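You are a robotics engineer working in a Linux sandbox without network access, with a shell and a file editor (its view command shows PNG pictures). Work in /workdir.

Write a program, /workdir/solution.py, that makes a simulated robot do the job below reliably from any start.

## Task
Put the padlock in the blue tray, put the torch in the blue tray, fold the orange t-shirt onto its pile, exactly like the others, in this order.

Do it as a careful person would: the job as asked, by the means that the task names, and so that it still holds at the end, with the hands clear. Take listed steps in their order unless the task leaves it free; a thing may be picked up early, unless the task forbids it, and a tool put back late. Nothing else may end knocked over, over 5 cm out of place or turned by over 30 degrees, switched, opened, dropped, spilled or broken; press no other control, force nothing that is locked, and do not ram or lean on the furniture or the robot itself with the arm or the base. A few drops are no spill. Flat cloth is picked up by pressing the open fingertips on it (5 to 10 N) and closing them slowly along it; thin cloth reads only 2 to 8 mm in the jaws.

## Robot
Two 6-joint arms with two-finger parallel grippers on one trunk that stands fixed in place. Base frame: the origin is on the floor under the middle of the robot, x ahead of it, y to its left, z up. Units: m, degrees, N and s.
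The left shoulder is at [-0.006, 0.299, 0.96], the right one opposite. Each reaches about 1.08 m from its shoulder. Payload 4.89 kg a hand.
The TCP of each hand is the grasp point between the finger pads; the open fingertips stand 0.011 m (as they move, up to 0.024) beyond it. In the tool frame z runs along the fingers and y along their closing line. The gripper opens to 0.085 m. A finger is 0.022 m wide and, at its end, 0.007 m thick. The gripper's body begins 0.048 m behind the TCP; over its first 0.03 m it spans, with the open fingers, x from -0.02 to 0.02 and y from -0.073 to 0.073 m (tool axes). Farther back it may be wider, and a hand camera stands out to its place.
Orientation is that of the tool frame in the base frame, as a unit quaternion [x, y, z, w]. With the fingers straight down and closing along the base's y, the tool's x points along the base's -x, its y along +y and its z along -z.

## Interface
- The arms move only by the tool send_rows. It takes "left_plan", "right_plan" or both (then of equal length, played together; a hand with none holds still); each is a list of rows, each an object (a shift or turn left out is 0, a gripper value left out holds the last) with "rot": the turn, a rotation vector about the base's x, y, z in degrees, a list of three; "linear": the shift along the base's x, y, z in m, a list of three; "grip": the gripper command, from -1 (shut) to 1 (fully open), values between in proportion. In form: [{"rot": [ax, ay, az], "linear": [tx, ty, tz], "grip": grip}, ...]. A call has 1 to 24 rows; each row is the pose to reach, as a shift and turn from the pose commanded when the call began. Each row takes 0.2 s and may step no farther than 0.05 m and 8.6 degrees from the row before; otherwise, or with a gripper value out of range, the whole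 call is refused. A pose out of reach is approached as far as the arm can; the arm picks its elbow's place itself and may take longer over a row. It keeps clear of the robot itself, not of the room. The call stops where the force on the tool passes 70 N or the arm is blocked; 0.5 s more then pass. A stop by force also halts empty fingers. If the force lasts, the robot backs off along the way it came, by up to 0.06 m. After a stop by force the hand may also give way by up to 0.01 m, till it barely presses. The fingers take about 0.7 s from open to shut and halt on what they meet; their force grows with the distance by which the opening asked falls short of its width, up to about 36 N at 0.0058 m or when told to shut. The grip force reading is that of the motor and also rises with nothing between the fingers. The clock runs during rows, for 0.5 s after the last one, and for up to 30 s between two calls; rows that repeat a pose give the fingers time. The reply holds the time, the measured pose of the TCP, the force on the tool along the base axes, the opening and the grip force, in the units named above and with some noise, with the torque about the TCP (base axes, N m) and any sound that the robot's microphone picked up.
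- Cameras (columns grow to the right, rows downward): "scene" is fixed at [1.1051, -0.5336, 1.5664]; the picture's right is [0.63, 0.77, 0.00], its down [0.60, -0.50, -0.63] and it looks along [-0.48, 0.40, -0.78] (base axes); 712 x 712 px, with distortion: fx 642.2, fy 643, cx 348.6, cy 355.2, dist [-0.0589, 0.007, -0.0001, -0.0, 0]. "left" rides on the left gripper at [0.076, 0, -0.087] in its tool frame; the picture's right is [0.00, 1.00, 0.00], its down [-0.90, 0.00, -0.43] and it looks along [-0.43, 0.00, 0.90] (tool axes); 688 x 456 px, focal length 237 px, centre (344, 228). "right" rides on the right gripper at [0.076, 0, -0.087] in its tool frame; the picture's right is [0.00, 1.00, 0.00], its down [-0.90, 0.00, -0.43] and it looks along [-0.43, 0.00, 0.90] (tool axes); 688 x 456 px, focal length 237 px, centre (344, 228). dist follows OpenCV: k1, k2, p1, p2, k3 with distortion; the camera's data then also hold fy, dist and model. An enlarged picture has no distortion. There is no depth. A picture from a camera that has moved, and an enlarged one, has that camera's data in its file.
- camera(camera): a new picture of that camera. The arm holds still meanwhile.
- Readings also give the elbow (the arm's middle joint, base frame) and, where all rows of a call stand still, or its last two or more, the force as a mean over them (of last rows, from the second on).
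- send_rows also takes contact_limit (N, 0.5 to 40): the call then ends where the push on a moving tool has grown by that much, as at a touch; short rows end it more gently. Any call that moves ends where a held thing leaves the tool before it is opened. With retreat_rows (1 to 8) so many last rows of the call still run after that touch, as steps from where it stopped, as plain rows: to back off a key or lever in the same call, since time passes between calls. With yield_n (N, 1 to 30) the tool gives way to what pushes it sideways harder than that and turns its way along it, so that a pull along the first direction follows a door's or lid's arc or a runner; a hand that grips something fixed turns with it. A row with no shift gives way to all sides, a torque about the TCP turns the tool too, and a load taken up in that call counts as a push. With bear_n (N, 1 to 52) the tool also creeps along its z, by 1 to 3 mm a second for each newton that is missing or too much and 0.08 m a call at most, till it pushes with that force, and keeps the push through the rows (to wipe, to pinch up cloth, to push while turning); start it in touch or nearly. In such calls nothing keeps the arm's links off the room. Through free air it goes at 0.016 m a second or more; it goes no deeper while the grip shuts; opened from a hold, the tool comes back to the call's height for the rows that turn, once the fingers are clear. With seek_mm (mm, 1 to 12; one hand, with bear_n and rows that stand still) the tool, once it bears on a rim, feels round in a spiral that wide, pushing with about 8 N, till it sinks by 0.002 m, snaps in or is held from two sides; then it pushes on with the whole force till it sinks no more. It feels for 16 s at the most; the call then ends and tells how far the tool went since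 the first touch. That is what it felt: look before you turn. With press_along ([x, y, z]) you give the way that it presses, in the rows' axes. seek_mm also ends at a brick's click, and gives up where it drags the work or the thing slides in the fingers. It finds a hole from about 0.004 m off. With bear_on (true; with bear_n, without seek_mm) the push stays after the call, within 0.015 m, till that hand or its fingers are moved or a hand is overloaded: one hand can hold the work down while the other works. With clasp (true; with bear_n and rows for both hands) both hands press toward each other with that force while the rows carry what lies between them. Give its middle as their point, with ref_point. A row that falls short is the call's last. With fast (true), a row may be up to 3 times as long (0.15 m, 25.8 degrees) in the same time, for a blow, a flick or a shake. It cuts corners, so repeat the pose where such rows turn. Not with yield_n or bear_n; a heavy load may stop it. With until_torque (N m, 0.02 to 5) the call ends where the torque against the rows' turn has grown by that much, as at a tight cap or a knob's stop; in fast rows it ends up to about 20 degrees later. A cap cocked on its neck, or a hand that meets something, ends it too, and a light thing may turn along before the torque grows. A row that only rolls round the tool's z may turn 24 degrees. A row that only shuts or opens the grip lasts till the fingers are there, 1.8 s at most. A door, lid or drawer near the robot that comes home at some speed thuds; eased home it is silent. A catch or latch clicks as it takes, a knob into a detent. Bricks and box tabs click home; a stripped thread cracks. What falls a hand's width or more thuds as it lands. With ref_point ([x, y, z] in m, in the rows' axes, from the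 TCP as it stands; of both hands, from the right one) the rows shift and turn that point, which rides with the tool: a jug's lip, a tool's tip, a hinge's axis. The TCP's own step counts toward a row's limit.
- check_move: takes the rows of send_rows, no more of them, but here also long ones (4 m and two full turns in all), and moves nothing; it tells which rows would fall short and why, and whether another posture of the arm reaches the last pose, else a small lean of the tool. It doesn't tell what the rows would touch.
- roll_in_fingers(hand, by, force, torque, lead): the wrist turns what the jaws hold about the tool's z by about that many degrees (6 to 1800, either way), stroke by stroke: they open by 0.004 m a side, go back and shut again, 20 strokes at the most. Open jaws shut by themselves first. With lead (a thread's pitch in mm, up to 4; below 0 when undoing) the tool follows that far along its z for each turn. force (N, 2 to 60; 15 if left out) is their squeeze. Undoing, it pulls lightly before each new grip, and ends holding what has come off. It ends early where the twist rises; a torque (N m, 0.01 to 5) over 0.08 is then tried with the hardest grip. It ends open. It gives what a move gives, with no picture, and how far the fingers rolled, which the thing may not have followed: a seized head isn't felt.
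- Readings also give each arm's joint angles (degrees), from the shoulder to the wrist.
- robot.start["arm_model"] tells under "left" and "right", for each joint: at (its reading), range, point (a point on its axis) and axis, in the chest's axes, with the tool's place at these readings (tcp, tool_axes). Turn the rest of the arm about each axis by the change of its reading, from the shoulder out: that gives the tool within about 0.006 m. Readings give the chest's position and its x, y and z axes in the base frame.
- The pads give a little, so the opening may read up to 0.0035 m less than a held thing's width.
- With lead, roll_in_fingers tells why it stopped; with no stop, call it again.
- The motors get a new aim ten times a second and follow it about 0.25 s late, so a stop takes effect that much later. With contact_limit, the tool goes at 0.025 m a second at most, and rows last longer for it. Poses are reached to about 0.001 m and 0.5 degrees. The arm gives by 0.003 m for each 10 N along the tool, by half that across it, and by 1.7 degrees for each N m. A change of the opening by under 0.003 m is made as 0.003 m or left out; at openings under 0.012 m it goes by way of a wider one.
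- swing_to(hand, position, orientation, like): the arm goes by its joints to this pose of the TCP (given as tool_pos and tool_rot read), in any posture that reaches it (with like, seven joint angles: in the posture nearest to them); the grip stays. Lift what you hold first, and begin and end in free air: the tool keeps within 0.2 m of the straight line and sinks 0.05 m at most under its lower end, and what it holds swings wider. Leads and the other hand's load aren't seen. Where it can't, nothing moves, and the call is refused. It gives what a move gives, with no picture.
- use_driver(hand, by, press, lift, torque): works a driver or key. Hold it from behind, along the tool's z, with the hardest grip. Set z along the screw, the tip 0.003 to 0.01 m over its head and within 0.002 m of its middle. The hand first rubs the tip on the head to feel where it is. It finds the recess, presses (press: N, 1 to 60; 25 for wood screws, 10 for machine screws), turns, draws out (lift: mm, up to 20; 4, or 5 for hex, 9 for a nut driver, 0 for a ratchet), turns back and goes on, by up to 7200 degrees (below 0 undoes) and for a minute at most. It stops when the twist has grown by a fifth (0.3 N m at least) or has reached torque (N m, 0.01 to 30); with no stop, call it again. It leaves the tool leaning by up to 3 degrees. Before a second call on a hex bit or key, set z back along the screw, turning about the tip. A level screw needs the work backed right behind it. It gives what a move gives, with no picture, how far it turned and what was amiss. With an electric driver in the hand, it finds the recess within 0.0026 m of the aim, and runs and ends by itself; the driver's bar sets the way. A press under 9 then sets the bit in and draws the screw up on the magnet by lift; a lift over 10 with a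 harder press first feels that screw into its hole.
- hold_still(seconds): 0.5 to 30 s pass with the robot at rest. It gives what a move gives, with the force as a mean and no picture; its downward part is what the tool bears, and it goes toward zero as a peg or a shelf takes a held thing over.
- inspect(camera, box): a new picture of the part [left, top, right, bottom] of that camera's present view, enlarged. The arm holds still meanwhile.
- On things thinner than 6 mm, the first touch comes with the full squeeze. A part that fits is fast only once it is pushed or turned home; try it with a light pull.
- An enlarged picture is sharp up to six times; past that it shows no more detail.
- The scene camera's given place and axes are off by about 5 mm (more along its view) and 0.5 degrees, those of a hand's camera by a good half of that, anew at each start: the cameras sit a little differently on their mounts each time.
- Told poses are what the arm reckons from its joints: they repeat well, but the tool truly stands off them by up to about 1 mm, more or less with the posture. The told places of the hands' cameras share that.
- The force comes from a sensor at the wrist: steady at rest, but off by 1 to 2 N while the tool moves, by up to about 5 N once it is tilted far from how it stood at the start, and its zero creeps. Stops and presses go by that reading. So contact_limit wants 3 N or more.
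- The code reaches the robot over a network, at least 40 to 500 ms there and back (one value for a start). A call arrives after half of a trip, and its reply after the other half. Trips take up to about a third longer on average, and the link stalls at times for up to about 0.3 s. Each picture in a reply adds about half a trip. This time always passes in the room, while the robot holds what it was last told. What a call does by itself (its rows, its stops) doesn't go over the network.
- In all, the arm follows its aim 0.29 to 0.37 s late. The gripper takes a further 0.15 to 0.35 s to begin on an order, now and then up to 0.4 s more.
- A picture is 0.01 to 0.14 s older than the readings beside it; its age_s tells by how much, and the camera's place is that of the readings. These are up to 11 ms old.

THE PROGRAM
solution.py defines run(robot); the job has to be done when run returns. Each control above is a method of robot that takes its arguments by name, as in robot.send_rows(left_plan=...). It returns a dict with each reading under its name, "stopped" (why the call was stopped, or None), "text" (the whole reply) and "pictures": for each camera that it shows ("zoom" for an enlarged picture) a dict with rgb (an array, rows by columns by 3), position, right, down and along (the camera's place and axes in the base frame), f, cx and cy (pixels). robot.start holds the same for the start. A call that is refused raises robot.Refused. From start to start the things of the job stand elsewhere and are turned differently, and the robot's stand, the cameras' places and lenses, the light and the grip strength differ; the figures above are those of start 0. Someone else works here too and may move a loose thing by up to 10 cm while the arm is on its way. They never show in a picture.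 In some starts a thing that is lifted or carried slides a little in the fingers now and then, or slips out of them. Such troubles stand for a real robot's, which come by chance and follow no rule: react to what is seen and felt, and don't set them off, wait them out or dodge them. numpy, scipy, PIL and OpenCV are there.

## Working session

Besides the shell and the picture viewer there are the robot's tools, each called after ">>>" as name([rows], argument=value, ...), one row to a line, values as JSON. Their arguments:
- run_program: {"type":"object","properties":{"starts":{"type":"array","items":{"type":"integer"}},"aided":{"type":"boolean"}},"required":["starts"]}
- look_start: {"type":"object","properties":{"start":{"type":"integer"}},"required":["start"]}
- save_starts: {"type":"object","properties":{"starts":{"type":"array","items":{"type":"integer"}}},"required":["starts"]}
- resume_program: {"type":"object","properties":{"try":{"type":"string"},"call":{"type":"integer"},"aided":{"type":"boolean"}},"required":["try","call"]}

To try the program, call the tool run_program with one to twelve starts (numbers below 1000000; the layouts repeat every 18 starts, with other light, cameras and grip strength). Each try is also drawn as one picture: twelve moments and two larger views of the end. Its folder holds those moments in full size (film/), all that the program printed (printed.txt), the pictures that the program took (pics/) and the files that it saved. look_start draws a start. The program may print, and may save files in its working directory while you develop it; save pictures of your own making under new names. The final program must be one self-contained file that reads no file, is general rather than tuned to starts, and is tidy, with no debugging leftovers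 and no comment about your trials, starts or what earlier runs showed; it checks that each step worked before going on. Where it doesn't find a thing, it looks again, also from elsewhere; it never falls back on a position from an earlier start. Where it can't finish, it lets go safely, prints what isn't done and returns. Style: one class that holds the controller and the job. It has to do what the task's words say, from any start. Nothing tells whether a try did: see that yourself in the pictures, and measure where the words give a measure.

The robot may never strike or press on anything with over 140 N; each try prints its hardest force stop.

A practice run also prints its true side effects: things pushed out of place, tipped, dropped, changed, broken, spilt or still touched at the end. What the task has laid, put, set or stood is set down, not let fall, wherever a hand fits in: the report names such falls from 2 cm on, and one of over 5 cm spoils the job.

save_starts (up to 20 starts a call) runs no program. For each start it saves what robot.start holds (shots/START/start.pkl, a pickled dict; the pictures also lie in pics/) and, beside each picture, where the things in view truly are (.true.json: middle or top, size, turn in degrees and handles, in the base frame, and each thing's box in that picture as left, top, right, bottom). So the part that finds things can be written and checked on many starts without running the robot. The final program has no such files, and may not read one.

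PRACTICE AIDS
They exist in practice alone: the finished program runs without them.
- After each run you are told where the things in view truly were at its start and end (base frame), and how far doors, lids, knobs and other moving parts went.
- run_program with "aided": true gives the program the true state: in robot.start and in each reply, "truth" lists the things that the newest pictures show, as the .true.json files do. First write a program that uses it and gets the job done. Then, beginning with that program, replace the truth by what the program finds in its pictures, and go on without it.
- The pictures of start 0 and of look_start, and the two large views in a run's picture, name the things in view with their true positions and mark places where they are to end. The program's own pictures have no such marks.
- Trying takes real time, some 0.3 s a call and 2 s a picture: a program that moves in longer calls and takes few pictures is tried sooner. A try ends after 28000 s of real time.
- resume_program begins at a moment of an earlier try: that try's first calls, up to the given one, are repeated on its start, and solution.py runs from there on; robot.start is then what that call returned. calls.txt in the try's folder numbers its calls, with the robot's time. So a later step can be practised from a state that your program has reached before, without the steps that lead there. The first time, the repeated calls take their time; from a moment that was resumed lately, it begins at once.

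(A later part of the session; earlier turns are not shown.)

```bash
cd /workdir && sed -n 420,900p core.py
```

```text
    return placed(neck, NECK_DEPTH - down, across)


def find_collar(picture, guess, reach, z):
    """The neck's frame near a guess, by the dark seam of the front collar, with that seam's contrast."""
    cell, size = 0.0015, 80
    view = plan_view(picture, guess["middle"] - reach - size * cell, guess["middle"] + reach + size * cell, cell, z)
    shade = np.log(view["rgb"][..., 0] + np.float32(10))
    dips = np.clip(cv2.GaussianBlur(shade, (0, 0), 3.5) - cv2.GaussianBlur(shade, (0, 0), 0.8), -0.035, 0.035)
    angles = np.radians(np.linspace(-72, 72, 120))[:, None]
    seam = placed(dict(guess, middle=0), 0.02 - 0.103 * np.cos(angles), 0.087 * np.sin(angles))
    stencil = np.zeros((2 * size + 1, 2 * size + 1), np.float32)
    np.add.at(stencil, tuple(np.rint(seam / cell).astype(int).T + size), 1 / len(seam))
    score = cv2.matchTemplate(dips * shrunk(colour_mask(view, "cloth"), 4), stencil, cv2.TM_CCORR)
    index = np.unravel_index(np.argmax(score), score.shape)
    return dict(middle=view["low"] + (np.array(index) + size) * cell, yaw=guess["yaw"], contrast=float(score[index]))


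def covers(view, neck, top, bottom, width):
    """Whether the shirt fills this stretch down from its neck, as far as that can be seen."""
    body = patch(view, on_shirt(neck, (top + bottom) / 2), neck["yaw"], bottom - top, width) & view["known"]
    return body.any() and view["shirt"]["mask"][body].mean() > 0.98


def find_flat_shirt(view, slack):
    """The neck's frame if the body lies spread out, collar to the right, and wrinkles take no more than slack of it."""
    neck, mask = find_neck(view, -90), view["shirt"]["mask"]
    points = np.column_stack([view["x"][mask], view["y"][mask]])
    for _ in range(2):
        lower = np.abs(in_frame(neck, points)[:, 0] + 0.48) < 0.14
        if not lower.any():
            return None
        neck["yaw"] = heading(neck["middle"] - points[lower].mean(axis=0))
    tops, bottoms = ends_of(view["shirt"]["outline"], neck, (-0.15, 0.15))
    whole = (bottoms - tops).min() > SHIRT_LENGTH - shoulder_drop(0.15) - slack
    return neck if whole and neck["misfit"] < 0.006 and covers(view, neck, 0.07, 0.63, 0.41) else None


def find_corners(view, leg=0.036):
    """The outline's sharp convex corners, each with the points that follow it along either side."""
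    outline = view["shirt"]["outline"]
    ring = trace(ndimage.gaussian_filter1d(np.vstack([outline, outline[:1]]), 1.5, axis=0, mode="wrap"), 0.003)
    reach = int(leg / 0.003)
    arriving, leaving = ring - np.roll(ring, reach, 0), np.roll(ring, -reach, 0) - ring
    turn = wrap(heading(leaving.T) - heading(arriving.T))
    turn *= np.sign(turn.sum())
    sharpest = (turn == ndimage.maximum_filter1d(turn, 2 * reach, mode="wrap")) & (turn > 50)
    return [dict(tip=ring[index], turn=turn[index], sides=(np.roll(ring, -index, 0), np.roll(ring, -index - 1, 0)[::-1]))
            for index in np.flatnonzero(sharpest & lookup(view, view["known"], ring))]


def find_hem_corner(view, ends, neck):
    """A free corner of the hem, and which of the ends its straight edge runs to; (None, None) if there is none."""
    all_corners = [corner for corner in find_corners(view) if neck is None or gap(corner["tip"], neck["middle"]) > 0.12]
    found = [(np.inf, None, None)]
    for corner in all_corners:
        name = min(ends, key=lambda end: gap(ends[end], corner["tip"]))
        line = ends[name] - corner["tip"]
        on_cuff = any(gap(side[index], other["tip"]) < 0.002 and gap(corner["tip"], other["tip"]) > 0.0028 * index
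                      for other in all_corners for side in corner["sides"] for index in range(30, min(62, len(side))))
        if on_cuff or not (0.26 < np.linalg.norm(line) < 0.54 and 55 < corner["turn"] < 125):
            continue
        for side in corner["sides"]:
            leg = side[:66] - corner["tip"]
            swerve = abs(wrap(heading(leg[-1]) - heading(line)))
            if swerve < 20 and np.abs(leg @ toward(heading(leg[-1]) + 90)[:2]).max() < 0.015:
                found.append((swerve + abs(corner["turn"] - 90) / 2, corner["tip"], name))
    return min(found, key=lambda entry: entry[0])[1:]


def near_side(outline, neck):
    """The hem's corner and the sleeve's tip on that side of the shirt which is nearer to the robot, each or None."""
    side = -np.sign(toward(neck["yaw"] + 90)[0])
    outward, upward = side * toward(neck["yaw"] + 90), toward(neck["yaw"])
    found = []
    for down, across, direction in ((0.64, 0.2, outward - upward), (0.14, 0.3, outward + 0.6 * upward)):
        near = np.linalg.norm(outline - on_shirt(neck, down, side * across), axis=1) < 0.18
        found.append(extreme(outline[near], direction) if near.any() else None)
    return found


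def inward_at(view, spot, radius=0.06):
    """The direction in which the cloth lies from a point of its outline."""
    near = view["shirt"]["mask"] & (np.hypot(view["x"] - spot[0], view["y"] - spot[1]) < radius)
    return unit([view["x"][near].mean() - spot[0], view["y"][near].mean() - spot[1]])


def in_frame(frame, points):
    return (points - frame["middle"]) @ np.array([toward(frame["yaw"])[:2], toward(frame["yaw"] + 90)[:2]]).T


def side_of(outline, frame, side, stations):
    """How far the outline reaches to this side of a frame's axis, at these stations along it."""
    along, across = in_frame(frame, outline).T
    near = np.abs(along - np.asarray(stations)[:, None]) < 0.008
    return side * np.where(near, side * across, -np.inf).max(axis=1)


def ends_of(outline, neck, stations):
    """How far down from the neck's peaks the outline begins and ends, at these stations across the shirt."""
    return [NECK_DEPTH + side_of(outline, dict(neck, yaw=neck["yaw"] + 90), side, stations) for side in (-1, 1)]


def shoulder_drop(across):
    """How far down from the neck's peaks the shoulder lies at this distance from the middle."""
    return np.interp(np.abs(across), (0.089, 0.208), (0.016, 0.058))


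class Job:
    def __init__(self, robot):
        self.robot = robot
        self.now = robot.start
        self.overview = []
        self.tray = self.pile = self.homes = None
        self.edge = self.end = None
        self.low = self.high = self.centre = None
        self.loaded = False

    # ------------------------------------------------------------ moving

    def position(self, hand):
        return np.array(self.now[hand + "_tool_pos"])

    def rotation(self, hand):
        return Rot.from_quat(self.now[hand + "_tool_rot"])

    def opening(self, hand):
        return self.now[hand + "_gripper_width"]

    def force(self, hand):
        return np.array(self.now.get(hand + "_mean force", self.now[hand + "_contact_force"]))

    def send(self, **plan):
        try:
            self.now = self.robot.send_rows(**plan)
        except self.robot.Refused as refusal:
            raise Setback(f"a move was refused ({refusal})") from refusal
        return self.now["stopped"]

    def move(self, step=0.048, rest=0, **ways):
        """Goes through waypoints (position, rotation, opening); None keeps a value. Returns why it stopped."""
        options = {key: ways.pop(key) for key in list(ways) if key not in HANDS}
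        ways = {hand: way if isinstance(way, list) else [way] for hand, way in ways.items()}
        turn = 8.2
        if step > 0.05:
            options["fast"] = True
            turn = min(22.0, 200 * step)
        poses = {hand: [(self.position(hand), self.rotation(hand), None)] for hand in ways}
        for index in range(max(map(len, ways.values()))):
            legs, count = {}, 1
            for hand, way in ways.items():
                position, rotation, opening = (*(way[index] if index < len(way) else ()), None, None, None)[:3]
                start, facing = poses[hand][-1][:2]
                position = start if position is None else np.array(position, float)
                first, last = attitude(hand, start, facing), attitude(hand, position, facing if rotation is None else rotation)
                probe = from_attitude(np.linspace(first, last, 9))
                legs[hand] = (start, position, first, last, opening)
                count = max(count, int(np.ceil(np.linalg.norm(position - start) / step)),
                            int(np.ceil(8 * np.degrees((probe[1:] * probe[:-1].inv()).magnitude().max()) / turn)))
            for hand, (start, position, first, last, opening) in legs.items():
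                poses[hand] += [(start + (position - start) * share, from_attitude(first + (last - first) * share), opening)
                                for share in np.arange(1, count + 1) / count]
        return self.play({hand: way[1:] + [(*way[-1][:2], None)] * rest for hand, way in poses.items()}, options)

    def play(self, poses, options):
        total = len(next(iter(poses.values())))
        origin = {hand: (self.position(hand), self.rotation(hand)) for hand in poses}
        for first in range(0, total, 24):
            plan = {}
            for hand in poses:
                start, facing = origin[hand]
                rows = plan[hand + "_plan"] = []
                for position, rotation, opening in poses[hand][first:first + 24]:
                    rows.append({"linear": (position - start).tolist(),
                                 "rot": (rotation * facing.inv()).as_rotvec(degrees=True).tolist()})
                    if opening is not None:
                        rows[-1]["grip"] = float(np.clip(2 * opening / OPEN - 1, -1, 1))
                    origin[hand] = (position, rotation)
            if self.send(**plan, **options):
                break
        return self.now["stopped"]

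    def travel(self, **goals):
        return self.move(0.1, **goals)

    def twist(self, hand):
        return attitude(hand, self.position(hand), self.rotation(hand))[2]

    def grip(self, hand, opening):
        return self.move(**{hand: (None, None, opening)})

    # ------------------------------------------------------------ looking

    def picture(self, camera):
        picture = dict(self.robot.camera(camera=camera)["pictures"][camera])
        if camera in HANDS:
            clear = np.ones(picture["rgb"].shape[:2], np.uint8)
            if self.opening(camera) > OPEN - 0.006:
                mirrored = np.array([clear.shape[1], 0]) + FINGER_OUTLINE * (-1, 1)
                cv2.fillPoly(clear, [FINGER_OUTLINE], 0)
                cv2.fillPoly(clear, [mirrored], 0)
            else:
                clear[232:] = 0
            picture["clear"] = clear
        return picture

    def viewpoint(self, hand, spot, height, yaw=0.0):
        """A pose that holds the hand's camera as nearly as it can straight over the spot."""
        away = unit(at(spot, 0) - at(shoulder(hand), 0))
        for back in np.arange(0, 0.7, 0.02):
            camera = at(spot, TABLE + height) - back * away
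            slant = np.degrees(np.arctan2(back * away @ toward(yaw), height))
            for extra in (-8, -3):
                rotation = turned(yaw, slant + extra)
                position = camera - rotation.apply([0.076, 0, -0.087])
                if reachable(hand, position, rotation, 18):
                    return position, rotation, OPEN
        raise Setback("no place to look from")

    def park(self, hand):
        return np.array([0.5, 0.55 * SIDE[hand], 1.2]), turned(0, 10), OPEN

    def survey(self):
        """Finds the table's edges, the tray and the pile from above."""
        self.travel(**{hand: (np.array([0.6, y, 1.33]), turned(0, 8), OPEN)
                       for hand, y in (("left", 0.3), ("right", -0.5))})
        self.overview = pictures = [self.picture(hand) for hand in HANDS]
        self.edge = find_near_edge([plan_view(picture, (0.36, y - 0.4), (0.76, y + 0.4), 0.0025)
                                    for picture, y in zip(pictures, (0.1, -0.4))])
        self.pile = self.search(lambda picture, low, high, _: find_pile(picture, (low[0], -1.25), high, 0.005), pictures[::-1])
        self.tray = self.search(find_tray, pictures)
        if self.pile is None or self.tray is None:
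            raise Setback("the tray or the pile is not to be seen")
        self.end = find_left_end(pictures[0], self.edge, self.tray)

    # ------------------------------------------------------------ padlock and torch

    def nearer_hand(self, spot):
        return "left" if spot[1] > -0.12 else "right"

    def search(self, finder, pictures=()):
        """Runs a finder over the table on the given pictures, then on new ones from other places."""
        low, high = (self.edge - 0.02, -1.1), (self.edge + 0.6, 0.95)
        for picture in pictures:
            found = finder(picture, low, high, 0.002)
            if found:
                return found
        for hand, y in (("left", 0.3), ("left", 0.6), ("left", 0.0), ("right", -0.3), ("right", -0.7)):
            self.travel(**{hand: self.viewpoint(hand, (self.edge + 0.2, y), 0.45), OTHER[hand]: self.park(OTHER[hand])})
            found = finder(self.picture(hand), low, high, 0.002) or finder(self.picture("scene"), low, high, 0.002)
            if found:
                return found
        return None

    def look_closely(self, hand, finder, rough, height):
        """Looks from straight above, again while the thing is not under the camera."""
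        for _ in range(3):
            self.travel(**{hand: self.viewpoint(hand, rough["middle"], height)})
            found = finder(self.picture(hand), rough["middle"] - 0.22, rough["middle"] + 0.22, 0.001)
            if found is None:
                raise Setback("lost sight of it")
            if gap(found["middle"], rough["middle"]) < 0.03:
                break
            rough = found
        return found

    def carry_plan(self, hand, thing, spot, yaw):
        """The tool's rotations for taking a thing and for setting it down level, its length along yaw."""
        best = None
        for lean in (0, 8, -8, 16, -16, 24, -24, 32, -32):
            for take in (thing["yaw"], thing["yaw"] + 180):
                for put in (yaw, yaw + 180):
                    poses = [(at(place, TABLE + rise), turned(angle, lean))
                             for place, angle in ((thing["middle"], take), (spot, put)) for rise in (0.02, 0.12)]
                    if all(reachable(hand, *pose, 20) for pose in poses):
                        cost = 8 * abs(lean) + sum(abs(joints(hand, *pose)[5]) for pose in poses) / 8
                        if best is None or cost < best[0]:
                            best = (cost, poses[0][1], poses[2][1])
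        if best is None:
            raise Setback("out of reach")
        return best[1:]

    def beyond_tray(self, name, thing):
        """How far a thing stands out over the tray's inside, along the tray and across it."""
        size = THINGS[name]
        footprint = dict(middle=placed(thing, size["overhang"]), yaw=thing["yaw"],
                         length=size["length"] + 2 * size["overhang"] - 0.01, width=size["width"] - 0.012)
        points = in_frame(self.tray, corners(footprint))
        return (points - np.clip(points, -TRAY_INSIDE / 2, TRAY_INSIDE / 2)).sum(axis=0) / 2

    def nudge(self, hand, thing, excess):
        """Sweeps a thing that leans on the tray's rim into the tray with the fingertips."""
        outward = unit(placed(self.tray, *excess) - self.tray["middle"])
        rim = placed(self.tray, *np.where(excess == 0, in_frame(self.tray, placed(thing, 0.01)), np.sign(excess) * TRAY_INSIDE / 2))
        poses = [pinch_pose(hand, rim + out * outward, heading(outward) + 90, 0.025, floor=TABLE + TRAY_RIM + 0.002)
                 for out in (0.055, -0.008)]
        self.travel(**{hand: (poses[0][0] + 0.05 * UP, poses[0][1], 0.025)})
        self.move(**{hand: poses[0]}, contact_limit=6)
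        self.move(**{hand: poses[1]}, contact_limit=8)
        self.move(**{hand: (self.position(hand) + 0.08 * UP,)})

    def tray_spot(self, end):
        along = toward(90 + wrap(self.tray["yaw"] - 90, 180))[:2]
        return self.tray["middle"] + 0.033 * end * along

    def put_in_tray(self, name, end, count):
        def finder(picture, low, high, cell):
            return find_thing(picture, name, low, high, cell)

        pictures = () if count else self.overview
        thing, tray = self.search(finder, pictures), self.search(find_tray, pictures)
        if thing is None or tray is None:
            raise Setback(f"the {name} or the tray is not to be seen")
        hand = self.nearer_hand((thing["middle"] + tray["middle"]) / 2)
        if self.position(OTHER[hand])[1] * SIDE[hand] > -0.4:
            self.travel(**{OTHER[hand]: self.park(OTHER[hand])})
        self.tray = self.look_closely(hand, find_tray, tray, 0.3)
        thing = self.look_closely(hand, finder, thing, 0.24)
        excess = self.beyond_tray(name, thing)
        if np.abs(excess).max() < 0.002:
            return
        if np.all(np.abs(in_frame(self.tray, thing["middle"])) < TRAY_INSIDE / 2 + 0.01):
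            self.nudge(hand, thing, excess)
            raise Setback(f"the {name} leaned on the tray's rim")
        take, put = self.carry_plan(hand, thing, self.tray_spot(end), self.tray["yaw"] + 90)
        self.pick_up(hand, name, thing, take, finder)
        self.set_down(hand, name, end, put, (put * take.inv()).apply(toward(thing["yaw"]))[:2])
        self.travel(**{hand: self.viewpoint(hand, self.tray["middle"], 0.3)})
        picture = self.picture(hand)
        self.tray = refit_tray(picture, self.tray) or self.tray
        thing = finder(picture, self.tray["middle"] - 0.2, self.tray["middle"] + 0.2, 0.001)
        if thing is None or np.abs(self.beyond_tray(name, thing)).max() > 0.002:
            raise Setback(f"the {name} is not in the tray")

    def grasp_point(self, name, place, rotation, floor):
        """The TCP for holding a thing that lies at place, with the fingertips just clear of its floor."""
        along = rotation.apply(UP)
        height = tcp_for(at(place, floor + 0.004), rotation, THINGS[name]["width"])[2]
        middle = at(place, floor + THINGS[name]["height"] / 2 + 0.002)
        return middle + along * (height - middle[2]) / along[2]

    def pick_up(self, hand, name, thing, take, finder):
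        width = THINGS[name]["width"]
        grasp = self.grasp_point(name, thing["middle"], take, TABLE)
        self.travel(**{hand: (grasp + 0.07 * UP, take, OPEN)})
        again = finder(self.picture(hand), thing["middle"] - 0.15, thing["middle"] + 0.15, 0.001)
        if again is None or gap(again["middle"], thing["middle"]) > 0.012:
            raise Setback(f"the {name} has been moved")
        self.move(**{hand: [(grasp + 0.05 * UP, take, width + 0.022), (grasp + 0.032 * UP, take)]}, rest=1)
        touched = self.move(**{hand: (grasp, take)}, contact_limit=6)
        if not touched:
            self.grip(hand, 0)
        if touched or abs(self.opening(hand) - width) > 0.007:
            self.move(**{hand: [(None, None, width + 0.022), (grasp + 0.1 * UP, take)]})
            raise Setback(f"the {name} did not come between the jaws")
        self.carry(hand, name, [(grasp + 0.02 * UP, take), (grasp + CARRY * UP, take)])

    def set_down(self, hand, name, end, put, pointing):
        """Carries the thing just over the tray's rim, checks where the tray is now, and lowers it to a touch."""
        for _ in range(4):
            place = self.tray_spot(end) - THINGS[name]["overhang"] * pointing
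            goal = self.grasp_point(name, place, put, TABLE + TRAY_FLOOR)
            self.carry(hand, name, (goal + (CARRY - TRAY_FLOOR) * UP, put))
            tray = refit_tray(self.picture(hand), self.tray) or self.tray_from_afar(OTHER[hand])
            if gap(tray["middle"], self.tray["middle"]) < 0.008 and abs(wrap(tray["yaw"] - self.tray["yaw"], 180)) < 5:
                break
            twist = Rot.from_euler("z", wrap(tray["yaw"] - self.tray["yaw"], 180), degrees=True)
            put, pointing, self.tray = twist * put, twist.apply(at(pointing, 0))[:2], tray
        self.move(**{hand: (goal - 0.004 * UP, put)}, contact_limit=5)
        if self.opening(hand) > 0.02 and self.position(hand)[2] > goal[2] + 0.018:
            self.move(**{hand: (self.position(hand) + 0.006 * UP,)})
            inward = unit(at(self.tray["middle"] - place, 0))
            self.move(**{hand: (self.position(hand) + 0.012 * inward,)})
            self.move(**{hand: (goal + 0.012 * inward - 0.004 * UP, put)}, contact_limit=5)
        here = self.position(hand)
        self.move(**{hand: [(None, None, THINGS[name]["width"] + 0.012), (), (here + 0.02 * UP,), (here + 0.1 * UP,)]})

    def tray_from_afar(self, hand):
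        tray = find_tray(self.picture("scene"), self.tray["middle"] - 0.3, self.tray["middle"] + 0.3, 0.002)
        return tray or self.tray

    def carry(self, hand, name, way):
        self.move(**{hand: way})
        if self.now["stopped"] or self.opening(hand) < THINGS[name]["width"] - 0.01:
            if self.opening(hand) > THINGS[name]["width"] - 0.01:
                self.move(**{hand: (self.position(hand) - CARRY * UP,)}, contact_limit=5)
            self.move(**{hand: [(None, None, THINGS[name]["width"] + 0.015), (self.position(hand) + 0.1 * UP,)]})
            raise Setback(f"the {name} slipped out of the jaws")

    # ------------------------------------------------------------ cloth

    def cloth_view(self, *pictures, z=TABLE + 0.005):
        """A plan of the table with the shirt's outline; the pile's place is left out."""
        low, high = (self.edge - 0.1, self.low - 0.3), (self.edge + 0.7, self.high + 0.2)
        view, nearest = None, None
        for picture in pictures:
            part, camera = plan_view(picture, low, high, 0.0025, z), picture["position"]
            raised = camera[:2] + (corners(self.pile) - camera[:2]) * (camera[2] - z) / (camera[2] - TABLE - PILE_HEIGHT)
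            hull = cv2.convexHull(((np.vstack([raised, corners(self.pile)]) - low) / 0.0025)[:, ::-1].astype(np.int32))
            part["seen"] &= ~grown(cv2.fillConvexPoly(np.zeros(part["seen"].shape, np.uint8), hull, 1), 7)
            distance = np.where(part["seen"], np.hypot(part["x"] - camera[0], part["y"] - camera[1]), np.inf)
            if view is None:
                view, nearest = part, distance
            else:
                view["rgb"][distance < nearest] = part["rgb"][distance < nearest]
                view["seen"] |= part["seen"]
        view["seen"] &= view["x"] > self.edge
        view["known"] = shrunk(view["seen"], 4)
        found = pieces(view, grown(shrunk(colour_mask(view, "cloth"), 1), 1), 0.004)
        if not found:
            raise Setback("the shirt is not to be seen")
        view["shirt"] = found[0]
        return view

    def slide_tray(self, shift):
        """Takes the tray by the rim at its left end and slides it over the table."""
        along = toward(90 + wrap(self.tray["yaw"] - 90, 180))
        rim = at(self.tray["middle"], TABLE + TRAY_RIM + 0.011) + 0.083 * along
        goal = rim + at(shift, 0)
        for lean in range(0, 44, 4):
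            rotation = turned(heading(along) - 90, lean)
            if all(reachable("left", place + rise * UP, rotation, 20) for place in (rim, goal) for rise in (0, 0.06)):
                break
        else:
            raise Setback("the tray is out of reach")
        self.travel(left=[(rim + 0.06 * UP, rotation, 0.03), (), ()])
        self.move(left=(rim + 0.025 * UP,))
        if not self.move(left=(rim,), contact_limit=8):
            self.grip("left", 0)
            if 0.001 < self.opening("left") < 0.012:
                self.move(0.03, left=[(goal,), ()])
                self.tray = dict(self.tray, middle=self.tray["middle"] + shift)
        self.move(0.03, left=[(None, None, 0.03), (), (self.position("left") + 0.06 * UP,)])

    def move_tray(self, goal):
        for _ in range(4):
            self.tray = self.look_closely("left", find_tray, self.tray, 0.3)
            if gap(self.tray["middle"], goal) < 0.02:
                return
            self.slide_tray(goal - self.tray["middle"])
        raise Setback("the tray does not slide")

    def look_at_pile(self, guess):
        """Finds the pile near a guess; returns the picture."""
        self.travel(right=self.viewpoint("right", guess["middle"], 0.46, guess["yaw"] + 90), rest=1)
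        picture, height = self.picture("right"), PILE_HEIGHT + 0.008 * self.loaded
        low, high = guess["middle"] - 0.34, guess["middle"] + 0.34
        rough = find_pile(picture, low, high, 0.005, guess["yaw"] + np.arange(-45, 46, 5), height)
        if rough is None:
            raise Setback("the pile is not to be seen")
        self.pile = find_pile(picture, low, high, 0.0025, rough["yaw"] + np.arange(-4, 5), height) or rough
        return picture

    def slide_pile(self, goal):
        """Slides the pile along an arc: by pressing on its top, or by pushing its side once the shirt is on it."""
        pile, loaded, turn = self.pile, self.loaded, goal["yaw"] - self.pile["yaw"]
        course = heading(goal["middle"] - pile["middle"]) - pile["yaw"] - turn / 2
        length = gap(goal["middle"], pile["middle"]) / np.sinc(turn / 360)
        turn = np.clip(turn, -125 * length, 125 * length)
        slant = wrap(course, 90)
        if loaded and abs(slant) > 28:
            length *= np.cos(np.radians(slant)) / np.cos(np.radians(28))
            course, slant = course - slant + 28 * np.sign(slant), 28 * np.sign(slant)
        contact = -0.045 * np.radians(turn) / length * toward(course + 90)[:2]
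        twist = heading(at(pile["middle"] + goal["middle"], 0) / 2 - shoulder("right")) - turn / 2
        if loaded:
            normal, half = toward(course - slant)[:2], np.array([PILE_LENGTH, PILE_WIDTH]) / 2
            contact -= toward(course)[:2] * (contact @ normal + half @ np.abs(normal)) / np.cos(np.radians(slant))
            contact = np.where(np.abs(normal) > 0.5, contact - 0.011 * normal, np.clip(contact, 0.06 - half, half - 0.06))
            twist += wrap(pile["yaw"] + course - slant - twist, 180)
        shares = np.linspace(0, 1, 9)
        frames = [dict(yaw=pile["yaw"] + share * turn, middle=pile["middle"] + share * length * np.sinc(share * turn / 360)
                       * toward(pile["yaw"] + course + share * turn / 2)[:2]) for share in shares]
        spots = [at(placed(frame, *contact), TABLE + (0.004 if loaded else PILE_HEIGHT)) for frame in frames]
        outward = heading(spots[4] - shoulder("right")) - turn / 2
        for lean in range(0, 40, 3):
            rotations = [from_attitude([*lean * toward(outward + share * turn)[:2], twist + share * turn]) for share in shares]
            way = [(tcp_for(spot, rotation, OPEN) + 0.046 * abs(rotation.apply([0, 1.0, 0])[2]) * UP, rotation)
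                   for spot, rotation in zip(spots, rotations)]
            if all(reachable("right", *pose, 16) for pose in way):
                break
```

```bash
cd /workdir && sed -n 900,1330p core.py; cat devtail.py
```

```text
                break
        else:
            raise Setback("the pile is out of reach")
        behind = -0.025 * toward(pile["yaw"] + course - slant) if loaded else 0.006 * UP
        self.travel(right=[(way[0][0] + behind + 0.08 * UP, way[0][1], OPEN), (way[0][0] + behind + 0.02 * UP,), (way[0][0] + behind,)])
        if loaded:
            self.move(0.025, right=way)
        else:
            self.move(right=way[0], bear_n=10, rest=5)
            sunk = (self.position("right") - way[0][0]) * UP
            self.move(0.025, right=[(position + sunk, rotation) for position, rotation in way[1:]], bear_n=10)
        behind = -0.015 * toward(pile["yaw"] + turn + course - slant) if loaded else 0.01 * UP
        here = self.position("right") + behind
        self.travel(right=[(here,), held("right", here + 0.09 * UP, self.twist("right"))])
        return frames[-1]

    def move_pile(self, goal):
        """Slides the pile in stages, with a look after each, till it is near the goal."""
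        for _ in range(6):
            offset, turn = goal["middle"] - self.pile["middle"], goal["yaw"] - self.pile["yaw"]
            if np.linalg.norm(offset) < (0.024 if self.loaded else 0.018):
                break
            share = 0.6 if self.loaded and np.linalg.norm(offset) > 0.15 else 1
            self.look_at_pile(self.slide_pile(dict(middle=self.pile["middle"] + share * offset, yaw=self.pile["yaw"] + share * turn)))

    def make_room(self):
        """Slides the tray and the pile apart as far as the spread shirt needs."""
        self.look_at_pile(self.pile)
        self.homes = self.homes or dict(tray=self.tray, pile=self.pile)
        ys = corners(self.tray)[:, 1]
        shift = min(max(0.5, corners(self.homes["pile"])[:, 1].max() + 0.95) - ys.min(), self.end - 0.02 - ys.max())
        if shift > 0.03:
            self.move_tray(self.tray["middle"] + (0, shift))
        self.high = corners(self.tray)[:, 1].min()
        lack = max(0.9 - self.high, 0.35) + corners(self.homes["pile"])[:, 1].max()
        self.move_pile(dict(self.homes["pile"], middle=self.homes["pile"]["middle"] - (0, lack + 0.02 if lack > 0.02 else 0)))
        self.low = corners(self.pile)[:, 1].max()
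        self.centre = min(max(0.08 * (self.edge > 0.57), self.low + 0.44), self.high - 0.41)

    def holds_cloth(self, hand):
        return 0.0008 < self.opening(hand) < 0.02

    def haul(self, holding, step=0.075, **ways):
        """Moves with cloth in these hands."""
        if self.move(step, **ways) or not all(map(self.holds_cloth, holding)):
            raise Setback("the shirt slipped out of the jaws")

    def pinch(self, **grasps):
        """Presses the open fingertips on the cloth at these poses and shuts them."""
        rise = tip_length(0) - tip_length(PINCH)
        self.travel(**{hand: [(position + 0.05 * UP, rotation, PINCH), (position + 0.02 * UP,), (position + 0.005 * UP,),
                              (position,), (), (position + rise * UP, None, 0), (), (), (), ()]
                       for hand, (position, rotation) in grasps.items()})
        if not all(map(self.holds_cloth, grasps)):
            raise Setback("a pinch missed the shirt")

    def tip_grasp(self, hand, view, tip, prefer=0.0):
        """The pose for pinching a point of the outline, just inside it."""
        inward = inward_at(view, tip)
        return pinch_pose(hand, tip + 0.022 * inward, heading(inward) + 90, PINCH, prefer)

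    def within_reach(self, view, hand):
        """The points of the shirt's outline that this hand can pinch on the table."""
        outline = view["shirt"]["outline"]
        return outline[(outline[:, 0] > self.edge + 0.025) & (np.linalg.norm(outline - shoulder(hand)[:2], axis=1) < 1.03)]

    def take_heap(self, pictures):
        """Takes the shirt with the right hand by the top of its heap, if it lies in one."""
        view = self.cloth_view(*pictures, z=TABLE + 0.07)
        mask = view["shirt"]["mask"]
        middle = (view["x"][mask].mean(), view["y"][mask].mean())
        if view["shirt"]["area"] > 0.07 or gap(middle, shoulder("right")) > 1.0:
            return False
        position, rotation = pinch_pose("right", middle, 90, 0.06, floor=TABLE + 0.075)
        self.travel(left=self.park("left"), right=(*above("right", position, rotation), 0.06))
        self.travel(right=[(position + 0.06 * UP, rotation), (position + 0.035 * UP,), (position + 0.015 * UP,),
                           (position,), (position + 0.002 * UP, None, 0), (), (), (), ()])
        return self.holds_cloth("right")

    def take_tip(self, view, tip, hands=HANDS):
        """Pinches a point of the outline with the first of these hands that reaches it; returns that hand."""
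        for hand in hands:
            if gap(tip, shoulder(hand)) < 1.01:
                grasp = self.tip_grasp(hand, view, tip)
                self.travel(**{hand: above(hand, *grasp), OTHER[hand]: self.park(OTHER[hand])})
                self.pinch(**{hand: grasp})
                return hand
        raise Setback("the shirt is out of reach")

    def take_lowest(self, hand, taker, length):
        """Lets the shirt hang from a hand, trails its lowest end on the table and pinches that end with the taker."""
        side, other = SIDE[hand], OTHER[hand]
        x = self.edge + 0.1
        limit = 0.42 - np.sqrt(0.8 ** 2 - (x - 0.06) ** 2)
        top = np.array([x, side * max(side * self.centre - 0.15, limit), 1.56])
        z = TABLE + length - 0.24

        def fits(place):
            return self.low - 0.1 < place[1] < self.high - 0.14 and gap(place, shoulder(hand)) < span(z) - 0.02

        options = [(far, angle) for far in np.arange(0.15, 0.46, 0.02) for angle in range(0, 80, 5)
                   if fits(top + far * toward(side * angle))]
        far, angle = max(options, key=lambda option: option[0] + 0.002 * option[1], default=(0.15, 0))
        direction = toward(side * angle)
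        here = self.position(hand)
        way = [here + 0.06 * UP, at(here * 0.3 + top * 0.7, 1.1), top, top,
               at(top + 0.12 * far * direction, TABLE + length + 0.04), at(top + 0.8 * far * direction, z), at(top + far * direction, z)]
        twists = np.interp(range(7), (0, 2), (self.twist(hand), heading(top - shoulder(hand))))
        away = (np.array([0.55, top[1] - 0.48 * side, 1.15]), turned(40 * side, 10))
        self.haul([hand], 0.085, **{hand: [held(hand, place, twist) for place, twist in zip(way, twists)],
                                    other: [(None, None, OPEN), away, (), (), (), (),
                                            self.viewpoint(other, top - 0.02 * direction, 0.36, 40 * side)]}, rest=1)
        view = self.cloth_view(self.picture(other))
        position, rotation = self.tip_grasp(taker, view, extreme(view["shirt"]["outline"], -direction))
        if taker == hand:
            place = at(np.maximum(way[-1][:2] - 0.06 * direction[:2], (0, self.low + 0.08)), TABLE + 0.09)
            self.travel(**{hand: held(hand, place, self.twist(hand)), other: self.park(other)})
            self.let_go(**{hand: (*above(hand, position, rotation), PINCH)})
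        self.pinch(**{taker: (position, rotation)})

    def pair(self, x, z, width, margin=0.0):
        """Poses that hold the fingertips side by side, as far out as both reach; they turn with the line between them."""
        y = self.centre
        x = min(x, 0.06 - margin + np.sqrt(span(z) ** 2 - (abs(0.42 - width / 2) + abs(y)) ** 2))
        turn = wrap(90 - heading(self.tips("left") - self.tips("right")))
        return {hand: tips_at(hand, np.array([x, y + side * width / 2, z]), np.clip(self.twist(hand) + turn, -100, 100))
                for hand, side in SIDE.items()}

    def haul_pair(self, *pairs, rest=0):
        self.haul(HANDS, rest=rest, **{hand: [pair[hand] for pair in pairs] for hand in HANDS})

    def held_width(self):
        return np.linalg.norm(self.tips("left") - self.tips("right"))

    def stretch(self):
        """Lifts the shirt between the hands and draws them apart till it is taut; returns the width to hold it at."""
        width = min(0.68, self.held_width() - 0.02)
        self.haul_pair(self.raised(0.06), self.pair(self.edge + 0.16, 1.08, width), self.pair(self.edge - 0.01, 1.33, width), rest=1)
        extra = np.array([0, 0.84 - self.held_width(), 0]) / 2
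        self.move(**{hand: (self.position(hand) + side * extra,) for hand, side in SIDE.items()}, contact_limit=3)
        if not all(map(self.holds_cloth, HANDS)):
            raise Setback("the shirt slipped out of the jaws")
        return self.held_width() - 0.02

    def raised(self, rise):
        return {hand: held(hand, self.position(hand) + rise * UP, self.twist(hand)) for hand in HANDS}

    def tips(self, hand):
        return self.position(hand) + tip_length(0) * self.rotation(hand).apply(UP)

    def letting_go(self, hand):
        """Waypoints that open the jaws a little and draw them out of the cloth."""
        along = self.rotation(hand).apply(UP)
        back = self.position(hand) - 0.03 * along + 0.01 * UP
        return [(None, None, 0.035), (back,), (back - 0.06 * along, None, OPEN)]

    def let_go(self, **goals):
        """Lets go of the cloth, parts the hands and takes them to these poses."""
        ways = {hand: self.letting_go(hand) if self.opening(hand) < 0.03 else [(self.position(hand),)] * 3 for hand in goals}
        if abs(self.position("left")[1] - self.position("right")[1]) < 0.25:
            for hand, way in ways.items():
                way.append((way[-1][0] + (-0.03, 0.1 * SIDE[hand], 0.02),))
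        self.travel(**{hand: way + [goals[hand]] for hand, way in ways.items()}, rest=1)

    def look_down(self, y):
        """Lets go with both hands and maps the shirt from above, on either side of y."""
        self.let_go(**{hand: self.viewpoint(hand, (self.edge + 0.25, y + 0.19 * side), 0.48, 90 * side)
                       for hand, side in SIDE.items()})
        pictures = {hand: self.picture(hand) for hand in HANDS}
        return dict(self.cloth_view(*pictures.values()), pictures=pictures)

    def lay_by_ends(self, hand, length, sleeve=False):
        """From any hold to a sleeve in the right hand and the opposite hem corner in the left; lays the shirt so."""
        if not sleeve:
            self.take_lowest(hand, "right", length)
        self.take_lowest("right", "left", 0.72)
        width = self.stretch()
        self.haul_pair(self.pair(self.edge - 0.02, 1.18, width), self.pair(self.edge + 0.49, TABLE + 0.035, width, 0.02), rest=1)

    def lay_by_side(self, view, hem, sleeve):
        """Takes a hem corner and the sleeve of its side, and draws the shirt over the table's edge and flat onto it."""
        edge, prefer = self.edge, wrap(heading(hem - sleeve) - 90)
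        self.pinch(left=self.tip_grasp("left", view, hem, prefer + 30), right=self.tip_grasp("right", view, sleeve, prefer - 30))
        width = self.stretch()
        far = np.clip(farthest("left", self.centre, TABLE) + 0.08, edge + 0.47, edge + 0.52)
        far = min(far, self.pair(far, TABLE + 0.026, width)["left"][0][0] + 0.02)
        self.haul_pair(*(self.pair(x, TABLE + height, width) for x, height in (
            (edge - 0.06, 0.56), (edge - 0.05, 0.36), (edge + 0.12, 0.19), (far - 0.08, 0.066), (far, 0.026))), rest=1)

    def lay_again(self, view):
        """Lays the shirt out anew by the best points that its outline shows; False if it shows none."""
        outlines = {hand: self.within_reach(view, hand) for hand in HANDS}
        if not all(map(len, outlines.values())):
            return False
        ends = {hand: extreme(outlines[hand], (1, side)) for hand, side in SIDE.items()}
        neck = find_neck(view, 0, 180)
        neck = neck if neck["misfit"] < NECK_FITS else None
        hem, sleeve = (near_side(outlines["left"], neck)[0], near_side(outlines["right"], neck)[1]) if neck else (None, None)
        halved = neck and hem is None and abs(wrap(neck["yaw"] + 90)) < 25
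        corner, joined = (None, None) if halved else find_hem_corner(view, ends, neck)
        if (hem is not None and sleeve is not None and abs(wrap(neck["yaw"] + 110)) < 55
                and (joined != "left" or gap(corner, hem) < 0.1)):
            self.lay_by_side(view, hem, sleeve)
        elif joined == "left" and gap(corner, ends["right"]) > 0.4:
            self.lay_by_side(view, corner, ends["right"])
        elif corner is not None:
            self.lay_by_ends(self.take_tip(view, corner), 0.76)
        elif sleeve is not None:
            self.lay_by_ends(self.take_tip(view, sleeve, ["right"]), 0.76, True)
        else:
            return False
        return True

    def lay_afresh(self, view):
        """Takes the shirt by the top of its heap, or else by the point that stands out most, and lays it by its ends."""
        if self.take_heap(view["pictures"].values()):
            return self.lay_by_ends("right", 0.52)
        outline = view["shirt"]["outline"]
        near = np.min([np.linalg.norm(outline - shoulder(hand)[:2], axis=1) for hand in HANDS], axis=0) < 1.0
        points = outline[near & (outline[:, 0] > self.edge + 0.025)]
        if not len(points):
            raise Setback("the shirt is out of reach")
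        self.lay_by_ends(self.take_tip(view, points[np.argmax(np.linalg.norm(points - outline.mean(axis=0), axis=1))]), 0.72)

    def spread(self):
        """Lays the shirt out till it is flat and face up, its collar to the right; returns the view and the neck's frame."""
        failures = 0
        for count in itertools.takewhile(self.has_time, itertools.count()):
            view = self.look_down(self.centre)
            neck = find_flat_shirt(view, 0.02 + 0.004 * count)
            if neck and find_collar(view["pictures"]["right"], neck, 0.025, TABLE + 0.005)["contrast"] > COLLAR_SHOWS:
                return view, neck
            try:
                if failures > 1 or view["shirt"]["area"] < 0.085 or not self.lay_again(view):
                    self.lay_afresh(view)
                failures = 0
            except Setback:
                failures += 1
                self.put_down()
        raise Setback("the shirt does not come to lie flat")

    def guide(self, frames, offsets, twists, leans, step=0.06, rest=0):
        """Leads both hands' fingertips along, each at its offset from these frames, at the frames' heights."""
        self.haul(HANDS, step, rest=rest, **{
            hand: [tips_at(hand, at(placed(frame, offsets[hand]), frame["z"]), frame["yaw"] + twists[hand], leans[hand])
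                   for frame in frames] for hand in HANDS})

    def fold_in_half(self, view, neck):
        """Lifts the shirt across its middle and lays it down to the left, so that the collar's half is on top."""
        outline, end = view["shirt"]["outline"], min(max(0.7 * (self.edge - 0.6), self.low + 0.07), self.high - 0.41)
        limits = {hand: min(farthest(hand, end - 0.03, 1.13), farthest(hand, end + 0.36, TABLE + 0.02)) for hand in HANDS}
        far = max(HANDS, key=limits.get)
        near, sides = OTHER[far], [side_of(outline, neck, side, [-0.345])[0] - 0.022 * side for side in (-1, 1)]
        downs = (sum(ends_of(outline, neck, (-0.15, 0.15))) - shoulder_drop(0.15)) / 2 + 0.01
        line = [on_shirt(neck, np.interp(across, (-0.15, 0.15), downs), across) for across in np.linspace(*sides, 60)]
        reached = [spot for spot in line if gap(spot, shoulder(far)) < 1.035 and gap(spot, line[0]) < limits[far] - self.edge]
        spots = {near: line[0], far: (reached or line[:1])[-1]}
        width, yaw = gap(*spots.values()), heading(spots[far] - spots[near])
        if width < 0.27:
            raise Setback("the shirt's far side is out of reach")
        grasps = {hand: pinch_pose(hand, spot, yaw + 90, PINCH, yaw, least=16) for hand, spot in spots.items()}
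        self.travel(**{hand: held(hand, position + (0, 0.04 * SIDE[hand], 0.12), yaw, 10) for hand, (position, _) in grasps.items()})
        self.pinch(**grasps)
        x = min(self.edge + 0.06, limits[far] - width)
        start, hanging = spots[near], np.array([x, end - 0.03])
        frames = [dict(middle=start + (hanging - start) * share, yaw=yaw * (1 - share), z=TABLE + height)
                  for share, height in ((0, 0.06), (0.4, 0.25), (1, 0.4))]
        holds = ({near: 0, far: width + 0.003}, dict.fromkeys(HANDS, 0), {near: 36, far: 0})
        self.guide(frames, *holds, rest=2)
        self.guide([dict(middle=np.array([x, end + shift]), yaw=0, z=TABLE + height)
                    for shift, height in ((-0.02, 0.365), (0.2, 0.155), (0.325, 0.045), (0.36, 0.016))], *holds, 0.05, 1)
        return dict(middle=np.array([x - sides[0], end + NECK_DEPTH]), yaw=-90.0)

    def measure_half(self, neck):
        """The halved shirt's neck frame, how far down from the neck its fold lies, and its outline."""
        pictures = self.look_down(neck["middle"][1] + 0.15)["pictures"]
        view = self.cloth_view(*pictures.values(), z=TABLE + 0.008)
        outline, stations = view["shirt"]["outline"], np.linspace(-0.17, 0.11, 8)
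        folds = ends_of(outline, neck, stations)[1]
        if not np.isfinite(folds).all():
            raise Setback("the halved shirt is not where it was laid")
        neck = dict(neck, yaw=neck["yaw"] + np.degrees(np.polyfit(stations, folds, 1)[0]))
        neck = find_collar(pictures["right"], neck, 0.07, TABLE + 0.008)
        length = np.median(ends_of(outline, neck, stations)[1])
        if neck["contrast"] < COLLAR_SHOWS or abs(length - 0.353) > 0.025 or not covers(view, neck, 0.07, 0.31, 0.34):
            raise Setback("the shirt's halves do not lie evenly")
        return neck, length, outline

    def working_place(self, limit):
        """The nearest place for the pile, all of it right of y = limit, where both hands can lay the shirt on it."""
        middles = np.stack(np.meshgrid(self.edge + np.arange(0.17, 0.42, 0.01), np.arange(-0.65, -0.1, 0.01)), -1).reshape(-1, 2)
        needs = (("left", -0.16, -0.14, 0.985), ("right", 0.13, -0.14, 1.0), ("right", 0.13, 0.27, 1.02))
        options = []
        for yaw in np.arange(-50.0, 25.0, 2.5):
            spread = corners(dict(self.pile, middle=0, yaw=yaw)).max(axis=0)
            faults = [self.edge - middles[:, 0] + spread[0], middles[:, 1] + spread[1] - limit]
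            faults += [np.linalg.norm(placed(dict(middle=middles, yaw=yaw), along, across) - shoulder(hand)[:2], axis=1) - reach
                       for hand, along, across, reach in needs]
            costs = (30 * np.maximum(faults, 0).sum(axis=0) + np.linalg.norm(middles - self.pile["middle"], axis=1)
                     + 0.004 * abs(yaw - self.pile["yaw"]))
            options.append((costs.min(), yaw, middles[np.argmin(costs)]))
        _, yaw, middle = min(options)
        return dict(middle=middle, yaw=yaw)

    def take_fold_line(self, neck, length, outline):
        """Pinches both ends of the near side's fold line; returns each hand's place along the finished fold."""
        top, bottom = np.ravel(ends_of(outline, neck, [-FOLD_LINE]))
        downs = {"right": max(0.058, top + 0.022, 2 * length - SHIRT_LENGTH + 0.03), "left": bottom - 0.018}
        self.pinch(**{hand: pinch_pose(hand, on_shirt(neck, down, -FOLD_LINE), neck["yaw"] + 90, PINCH, neck["yaw"], TABLE + 0.001)
                      for hand, down in downs.items()})
        return {hand: length / 2 - down + 0.015 - 0.002 * SIDE[hand] for hand, down in downs.items()}

    def lay_on_pile(self, start, offsets):
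        """Lifts the shirt by its fold line and lays it on the pile to and fro, so that both sides end underneath."""
        pile, top = self.pile, TABLE + PILE_HEIGHT
        holds = (offsets, dict.fromkeys(HANDS, 0), {"left": 28, "right": 0})
        over = placed(pile, 0, -0.06)
        self.guide([dict(middle=start["middle"] + (over - start["middle"]) * way, z=top + height,
                         yaw=start["yaw"] + (pile["yaw"] - start["yaw"]) * turn)
                    for way, turn, height in ((0, 0, 0.03), (0.05, 0.03, 0.25), (0.2, 0.2, 0.45), (0.45, 0.45, 0.53),
                                              (0.75, 0.72, 0.53), (1, 1, 0.53))], *holds, rest=3)
        self.loaded = True
        self.guide([dict(middle=placed(pile, 0, across), yaw=pile["yaw"], z=top + height)
                    for across, height in TO_AND_FRO], *holds, 0.04, 1)
        self.let_go(left=self.park("left"), right=held("right", at(pile["middle"], 1.1), self.twist("right")))

    def fold_error(self):
        """By how much the laid shirt stands out over its pile, or its collar is off the place of the others'."""
        pile, z = self.pile, TABLE + PILE_HEIGHT + 0.008
        picture = self.look_at_pile(pile)
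        view = plan_view(picture, pile["middle"] - 0.32, pile["middle"] + 0.32, 0.002, z)
        points = in_frame(pile, pieces(view, shrunk(grown(colour_mask(view, "cloth"), 1), 1), 0.02)[0]["outline"]) - (0.008, 0)
        beyond = (np.abs(points) - (0.179, 0.1415)).max()
        collar = find_collar(picture, dict(pile, middle=placed(pile, 0.165)), 0.05, z)
        if collar["contrast"] < COLLAR_SHOWS:
            return np.inf
        return max(beyond, np.abs(in_frame(pile, collar["middle"]) - (0.165, 0)).max())

    def fold_onto_pile(self):
        """Halves the spread shirt, brings the pile within both hands' reach and lays the shirt on it."""
        guess = self.fold_in_half(*self.spread())
        for last in (False, True):
            neck, length, outline = self.measure_half(guess)
            self.look_at_pile(self.pile)
            self.move_pile(self.working_place(outline[:, 1].min() - 0.04))
            try:
                offsets = self.take_fold_line(neck, length, outline)
                break
            except Setback:
                if last:
                    raise
        self.lay_on_pile(dict(neck, middle=on_shirt(neck, length / 2, -FOLD_LINE)), offsets)

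    def put_down(self):
        """Lets go of the cloth; what hangs from a hand is first laid on the clear part of the table."""
        holding = [hand for hand in HANDS if self.holds_cloth(hand) and self.tips(hand)[2] > TABLE + 0.02][-1:]
        self.let_go(**{hand: self.park(hand) for hand in HANDS if hand not in holding})
        for hand in holding:
            y, twist, here = min(0.12, self.high - 0.22), self.twist(hand), self.position(hand)
            way = (at(here, max(here[2], 1.2)), np.array([self.edge + 0.12, y, 1.48]), np.array([self.edge + 0.3, y, 0.82]))
            self.move(0.075, **{hand: [held(hand, place, twist) for place in way]})
            self.loaded = False
            self.let_go(**{hand: self.park(hand)})

    def clear_pile(self):
        """Takes a badly laid shirt off the pile by a shoulder."""
        for along, across in ((0.1, -0.1), (0.1, 0.1), (0, 0)):
            grasp = pinch_pose("right", placed(self.pile, along, across), 90, PINCH, floor=TABLE + PILE_HEIGHT + 0.002)
            self.let_go(right=(*above("right", *grasp), PINCH))
            with contextlib.suppress(Setback):
                self.pinch(right=grasp)
                break
        self.put_down()
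        self.loaded = False

    def put_back(self):
        """Returns the pile and the tray to where they stood."""
        self.put_down()
        self.look_at_pile(self.pile)
        self.move_pile(self.homes["pile"])
        self.travel(right=self.park("right"))
        self.move_tray(self.homes["tray"]["middle"])
        self.travel(left=self.park("left"))
        if gap(self.pile["middle"], self.homes["pile"]["middle"]) > 0.04:
            raise Setback("the pile is not back in its place")

    # ------------------------------------------------------------ the job

    def fold_shirt(self, count):
        if count:
            self.put_down()
        if self.loaded:
            self.clear_pile()
        self.make_room()
        self.fold_onto_pile()
        if self.fold_error() > NEAT:
            raise Setback("the shirt does not lie neatly on its pile")

    def has_time(self, _=None):
        return self.now["time_s"] < PATIENCE

    def attempt(self, what, step, times):
        """Repeats a step till it works; if it never does, prints what is not done and returns False."""
        for count in range(times):
            try:
                step(count)
                return True
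            except Setback as setback:
                reason = setback
            if not self.has_time():
                break
        print(f"Not done: {what} ({reason}).")
        return False

    def work(self):
        steps = [("finding the things on the table", lambda count: self.survey(), 2),
                 ("putting the padlock in the tray", lambda count: self.put_in_tray("padlock", 1, count), 8),
                 ("putting the torch in the tray", lambda count: self.put_in_tray("torch", -1, count), 8),
                 ("folding the shirt onto its pile", self.fold_shirt, 8)]
        while steps and self.attempt(*steps.pop(0)):
            pass
        for what, *_ in steps:
            print(f"Not done: {what}.")
        if self.homes:
            self.attempt("returning the pile and the tray", lambda count: self.put_back(), 3)


def run(robot):
    Job(robot).work()


# ======================= development wrapper
import os, re, time, traceback
LIMIT = @LIMIT@
class X(Job):
    def __init__(s, robot):
        s.t0=time.time(); s.f=open('log.txt','w'); s.truth={}; s.note(robot.start); super().__init__(robot)
        Setback.__init__=lambda e,*a: s.say('SETBACK',*a) or Exception.__init__(e,*a)
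    def say(s,*a): print(*a,file=s.f,flush=True)
    def note(s,o):
        for t in o.get('truth') or []: s.truth[t['name']]=t
    def where(s):
        return '<'.join([f.name for f in traceback.extract_stack()[:-2] if f.name not in('send','play','move','travel','run','<module>','grip','picture','<lambda>','attempt','work','<dictcomp>','<listcomp>') and 'solution' in f.filename][::-1][:4])
    def send(s,**plan):
        if time.time()-s.t0>LIMIT: raise TimeoutError
        r=super().send(**plan); o=s.now; s.note(o)
        hs=[h for h in HANDS if h+'_plan' in plan]
        s.say(f"[{time.time()-s.t0:5.0f}] t={o['time_s']} {s.where()} n={len(plan[hs[0]+'_plan'])}"+''.join(f" | {h[0]} {np.round(s.position(h),3).tolist()} F{np.round(s.force(h),1).tolist()} w{s.opening(h)*1000:.1f}" for h in hs))
        extra=[l for l in o['text'].split('\n') if not re.match(r'(time_s|left_|right_|chest|(left|right) joints allow|stops so far)',l)]
        if extra: s.say('     !!',extra)
        return r
    def picture(s,c):
        cam=s.robot.camera
        class R:
            def camera(_,camera):
                o=cam(camera=camera); s.note(o); return o
        rb=s.robot; s.robot=R()
        try: p=super().picture(c)
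        finally: s.robot=rb
        t=s.truth.get('orange t-shirt')
        last=sorted(f for f in os.listdir('pics') if f.endswith('.png'))[-1]
        s.say('   pic',last,s.where(),*([t.get('own_corners'),t.get('neck'),t.get('lies_open')] if t else []))
        return p
    def make_room(s):
        super().make_room(); s.say('yc',s.centre,'edge',s.edge,s.low,s.high); s.say('PILE',s.pile['middle'].tolist(),s.pile['yaw'])
    def measure_half(s,n):
        r=super().measure_half(n); s.say('HALF',r[0]['middle'].round(4).tolist(),round(r[0]['yaw'],1),round(r[0]['contrast'],4),round(r[1],4)); return r
    def fold_error(s):
        s.say('LAID',s.pile['middle'].tolist(),s.pile['yaw']); e=super().fold_error(); s.say('ERROR',round(e,4),s.pile['middle'].tolist(),s.pile['yaw']); s.picture('scene'); print('fold error',round(e,4)); return e
def run(robot):
    x=X(robot)
    try: x.work(); print('ended at',x.now['time_s'])
    except TimeoutError: print('timeout')
    except Exception: x.say(traceback.format_exc()); print(traceback.format_exc())
```

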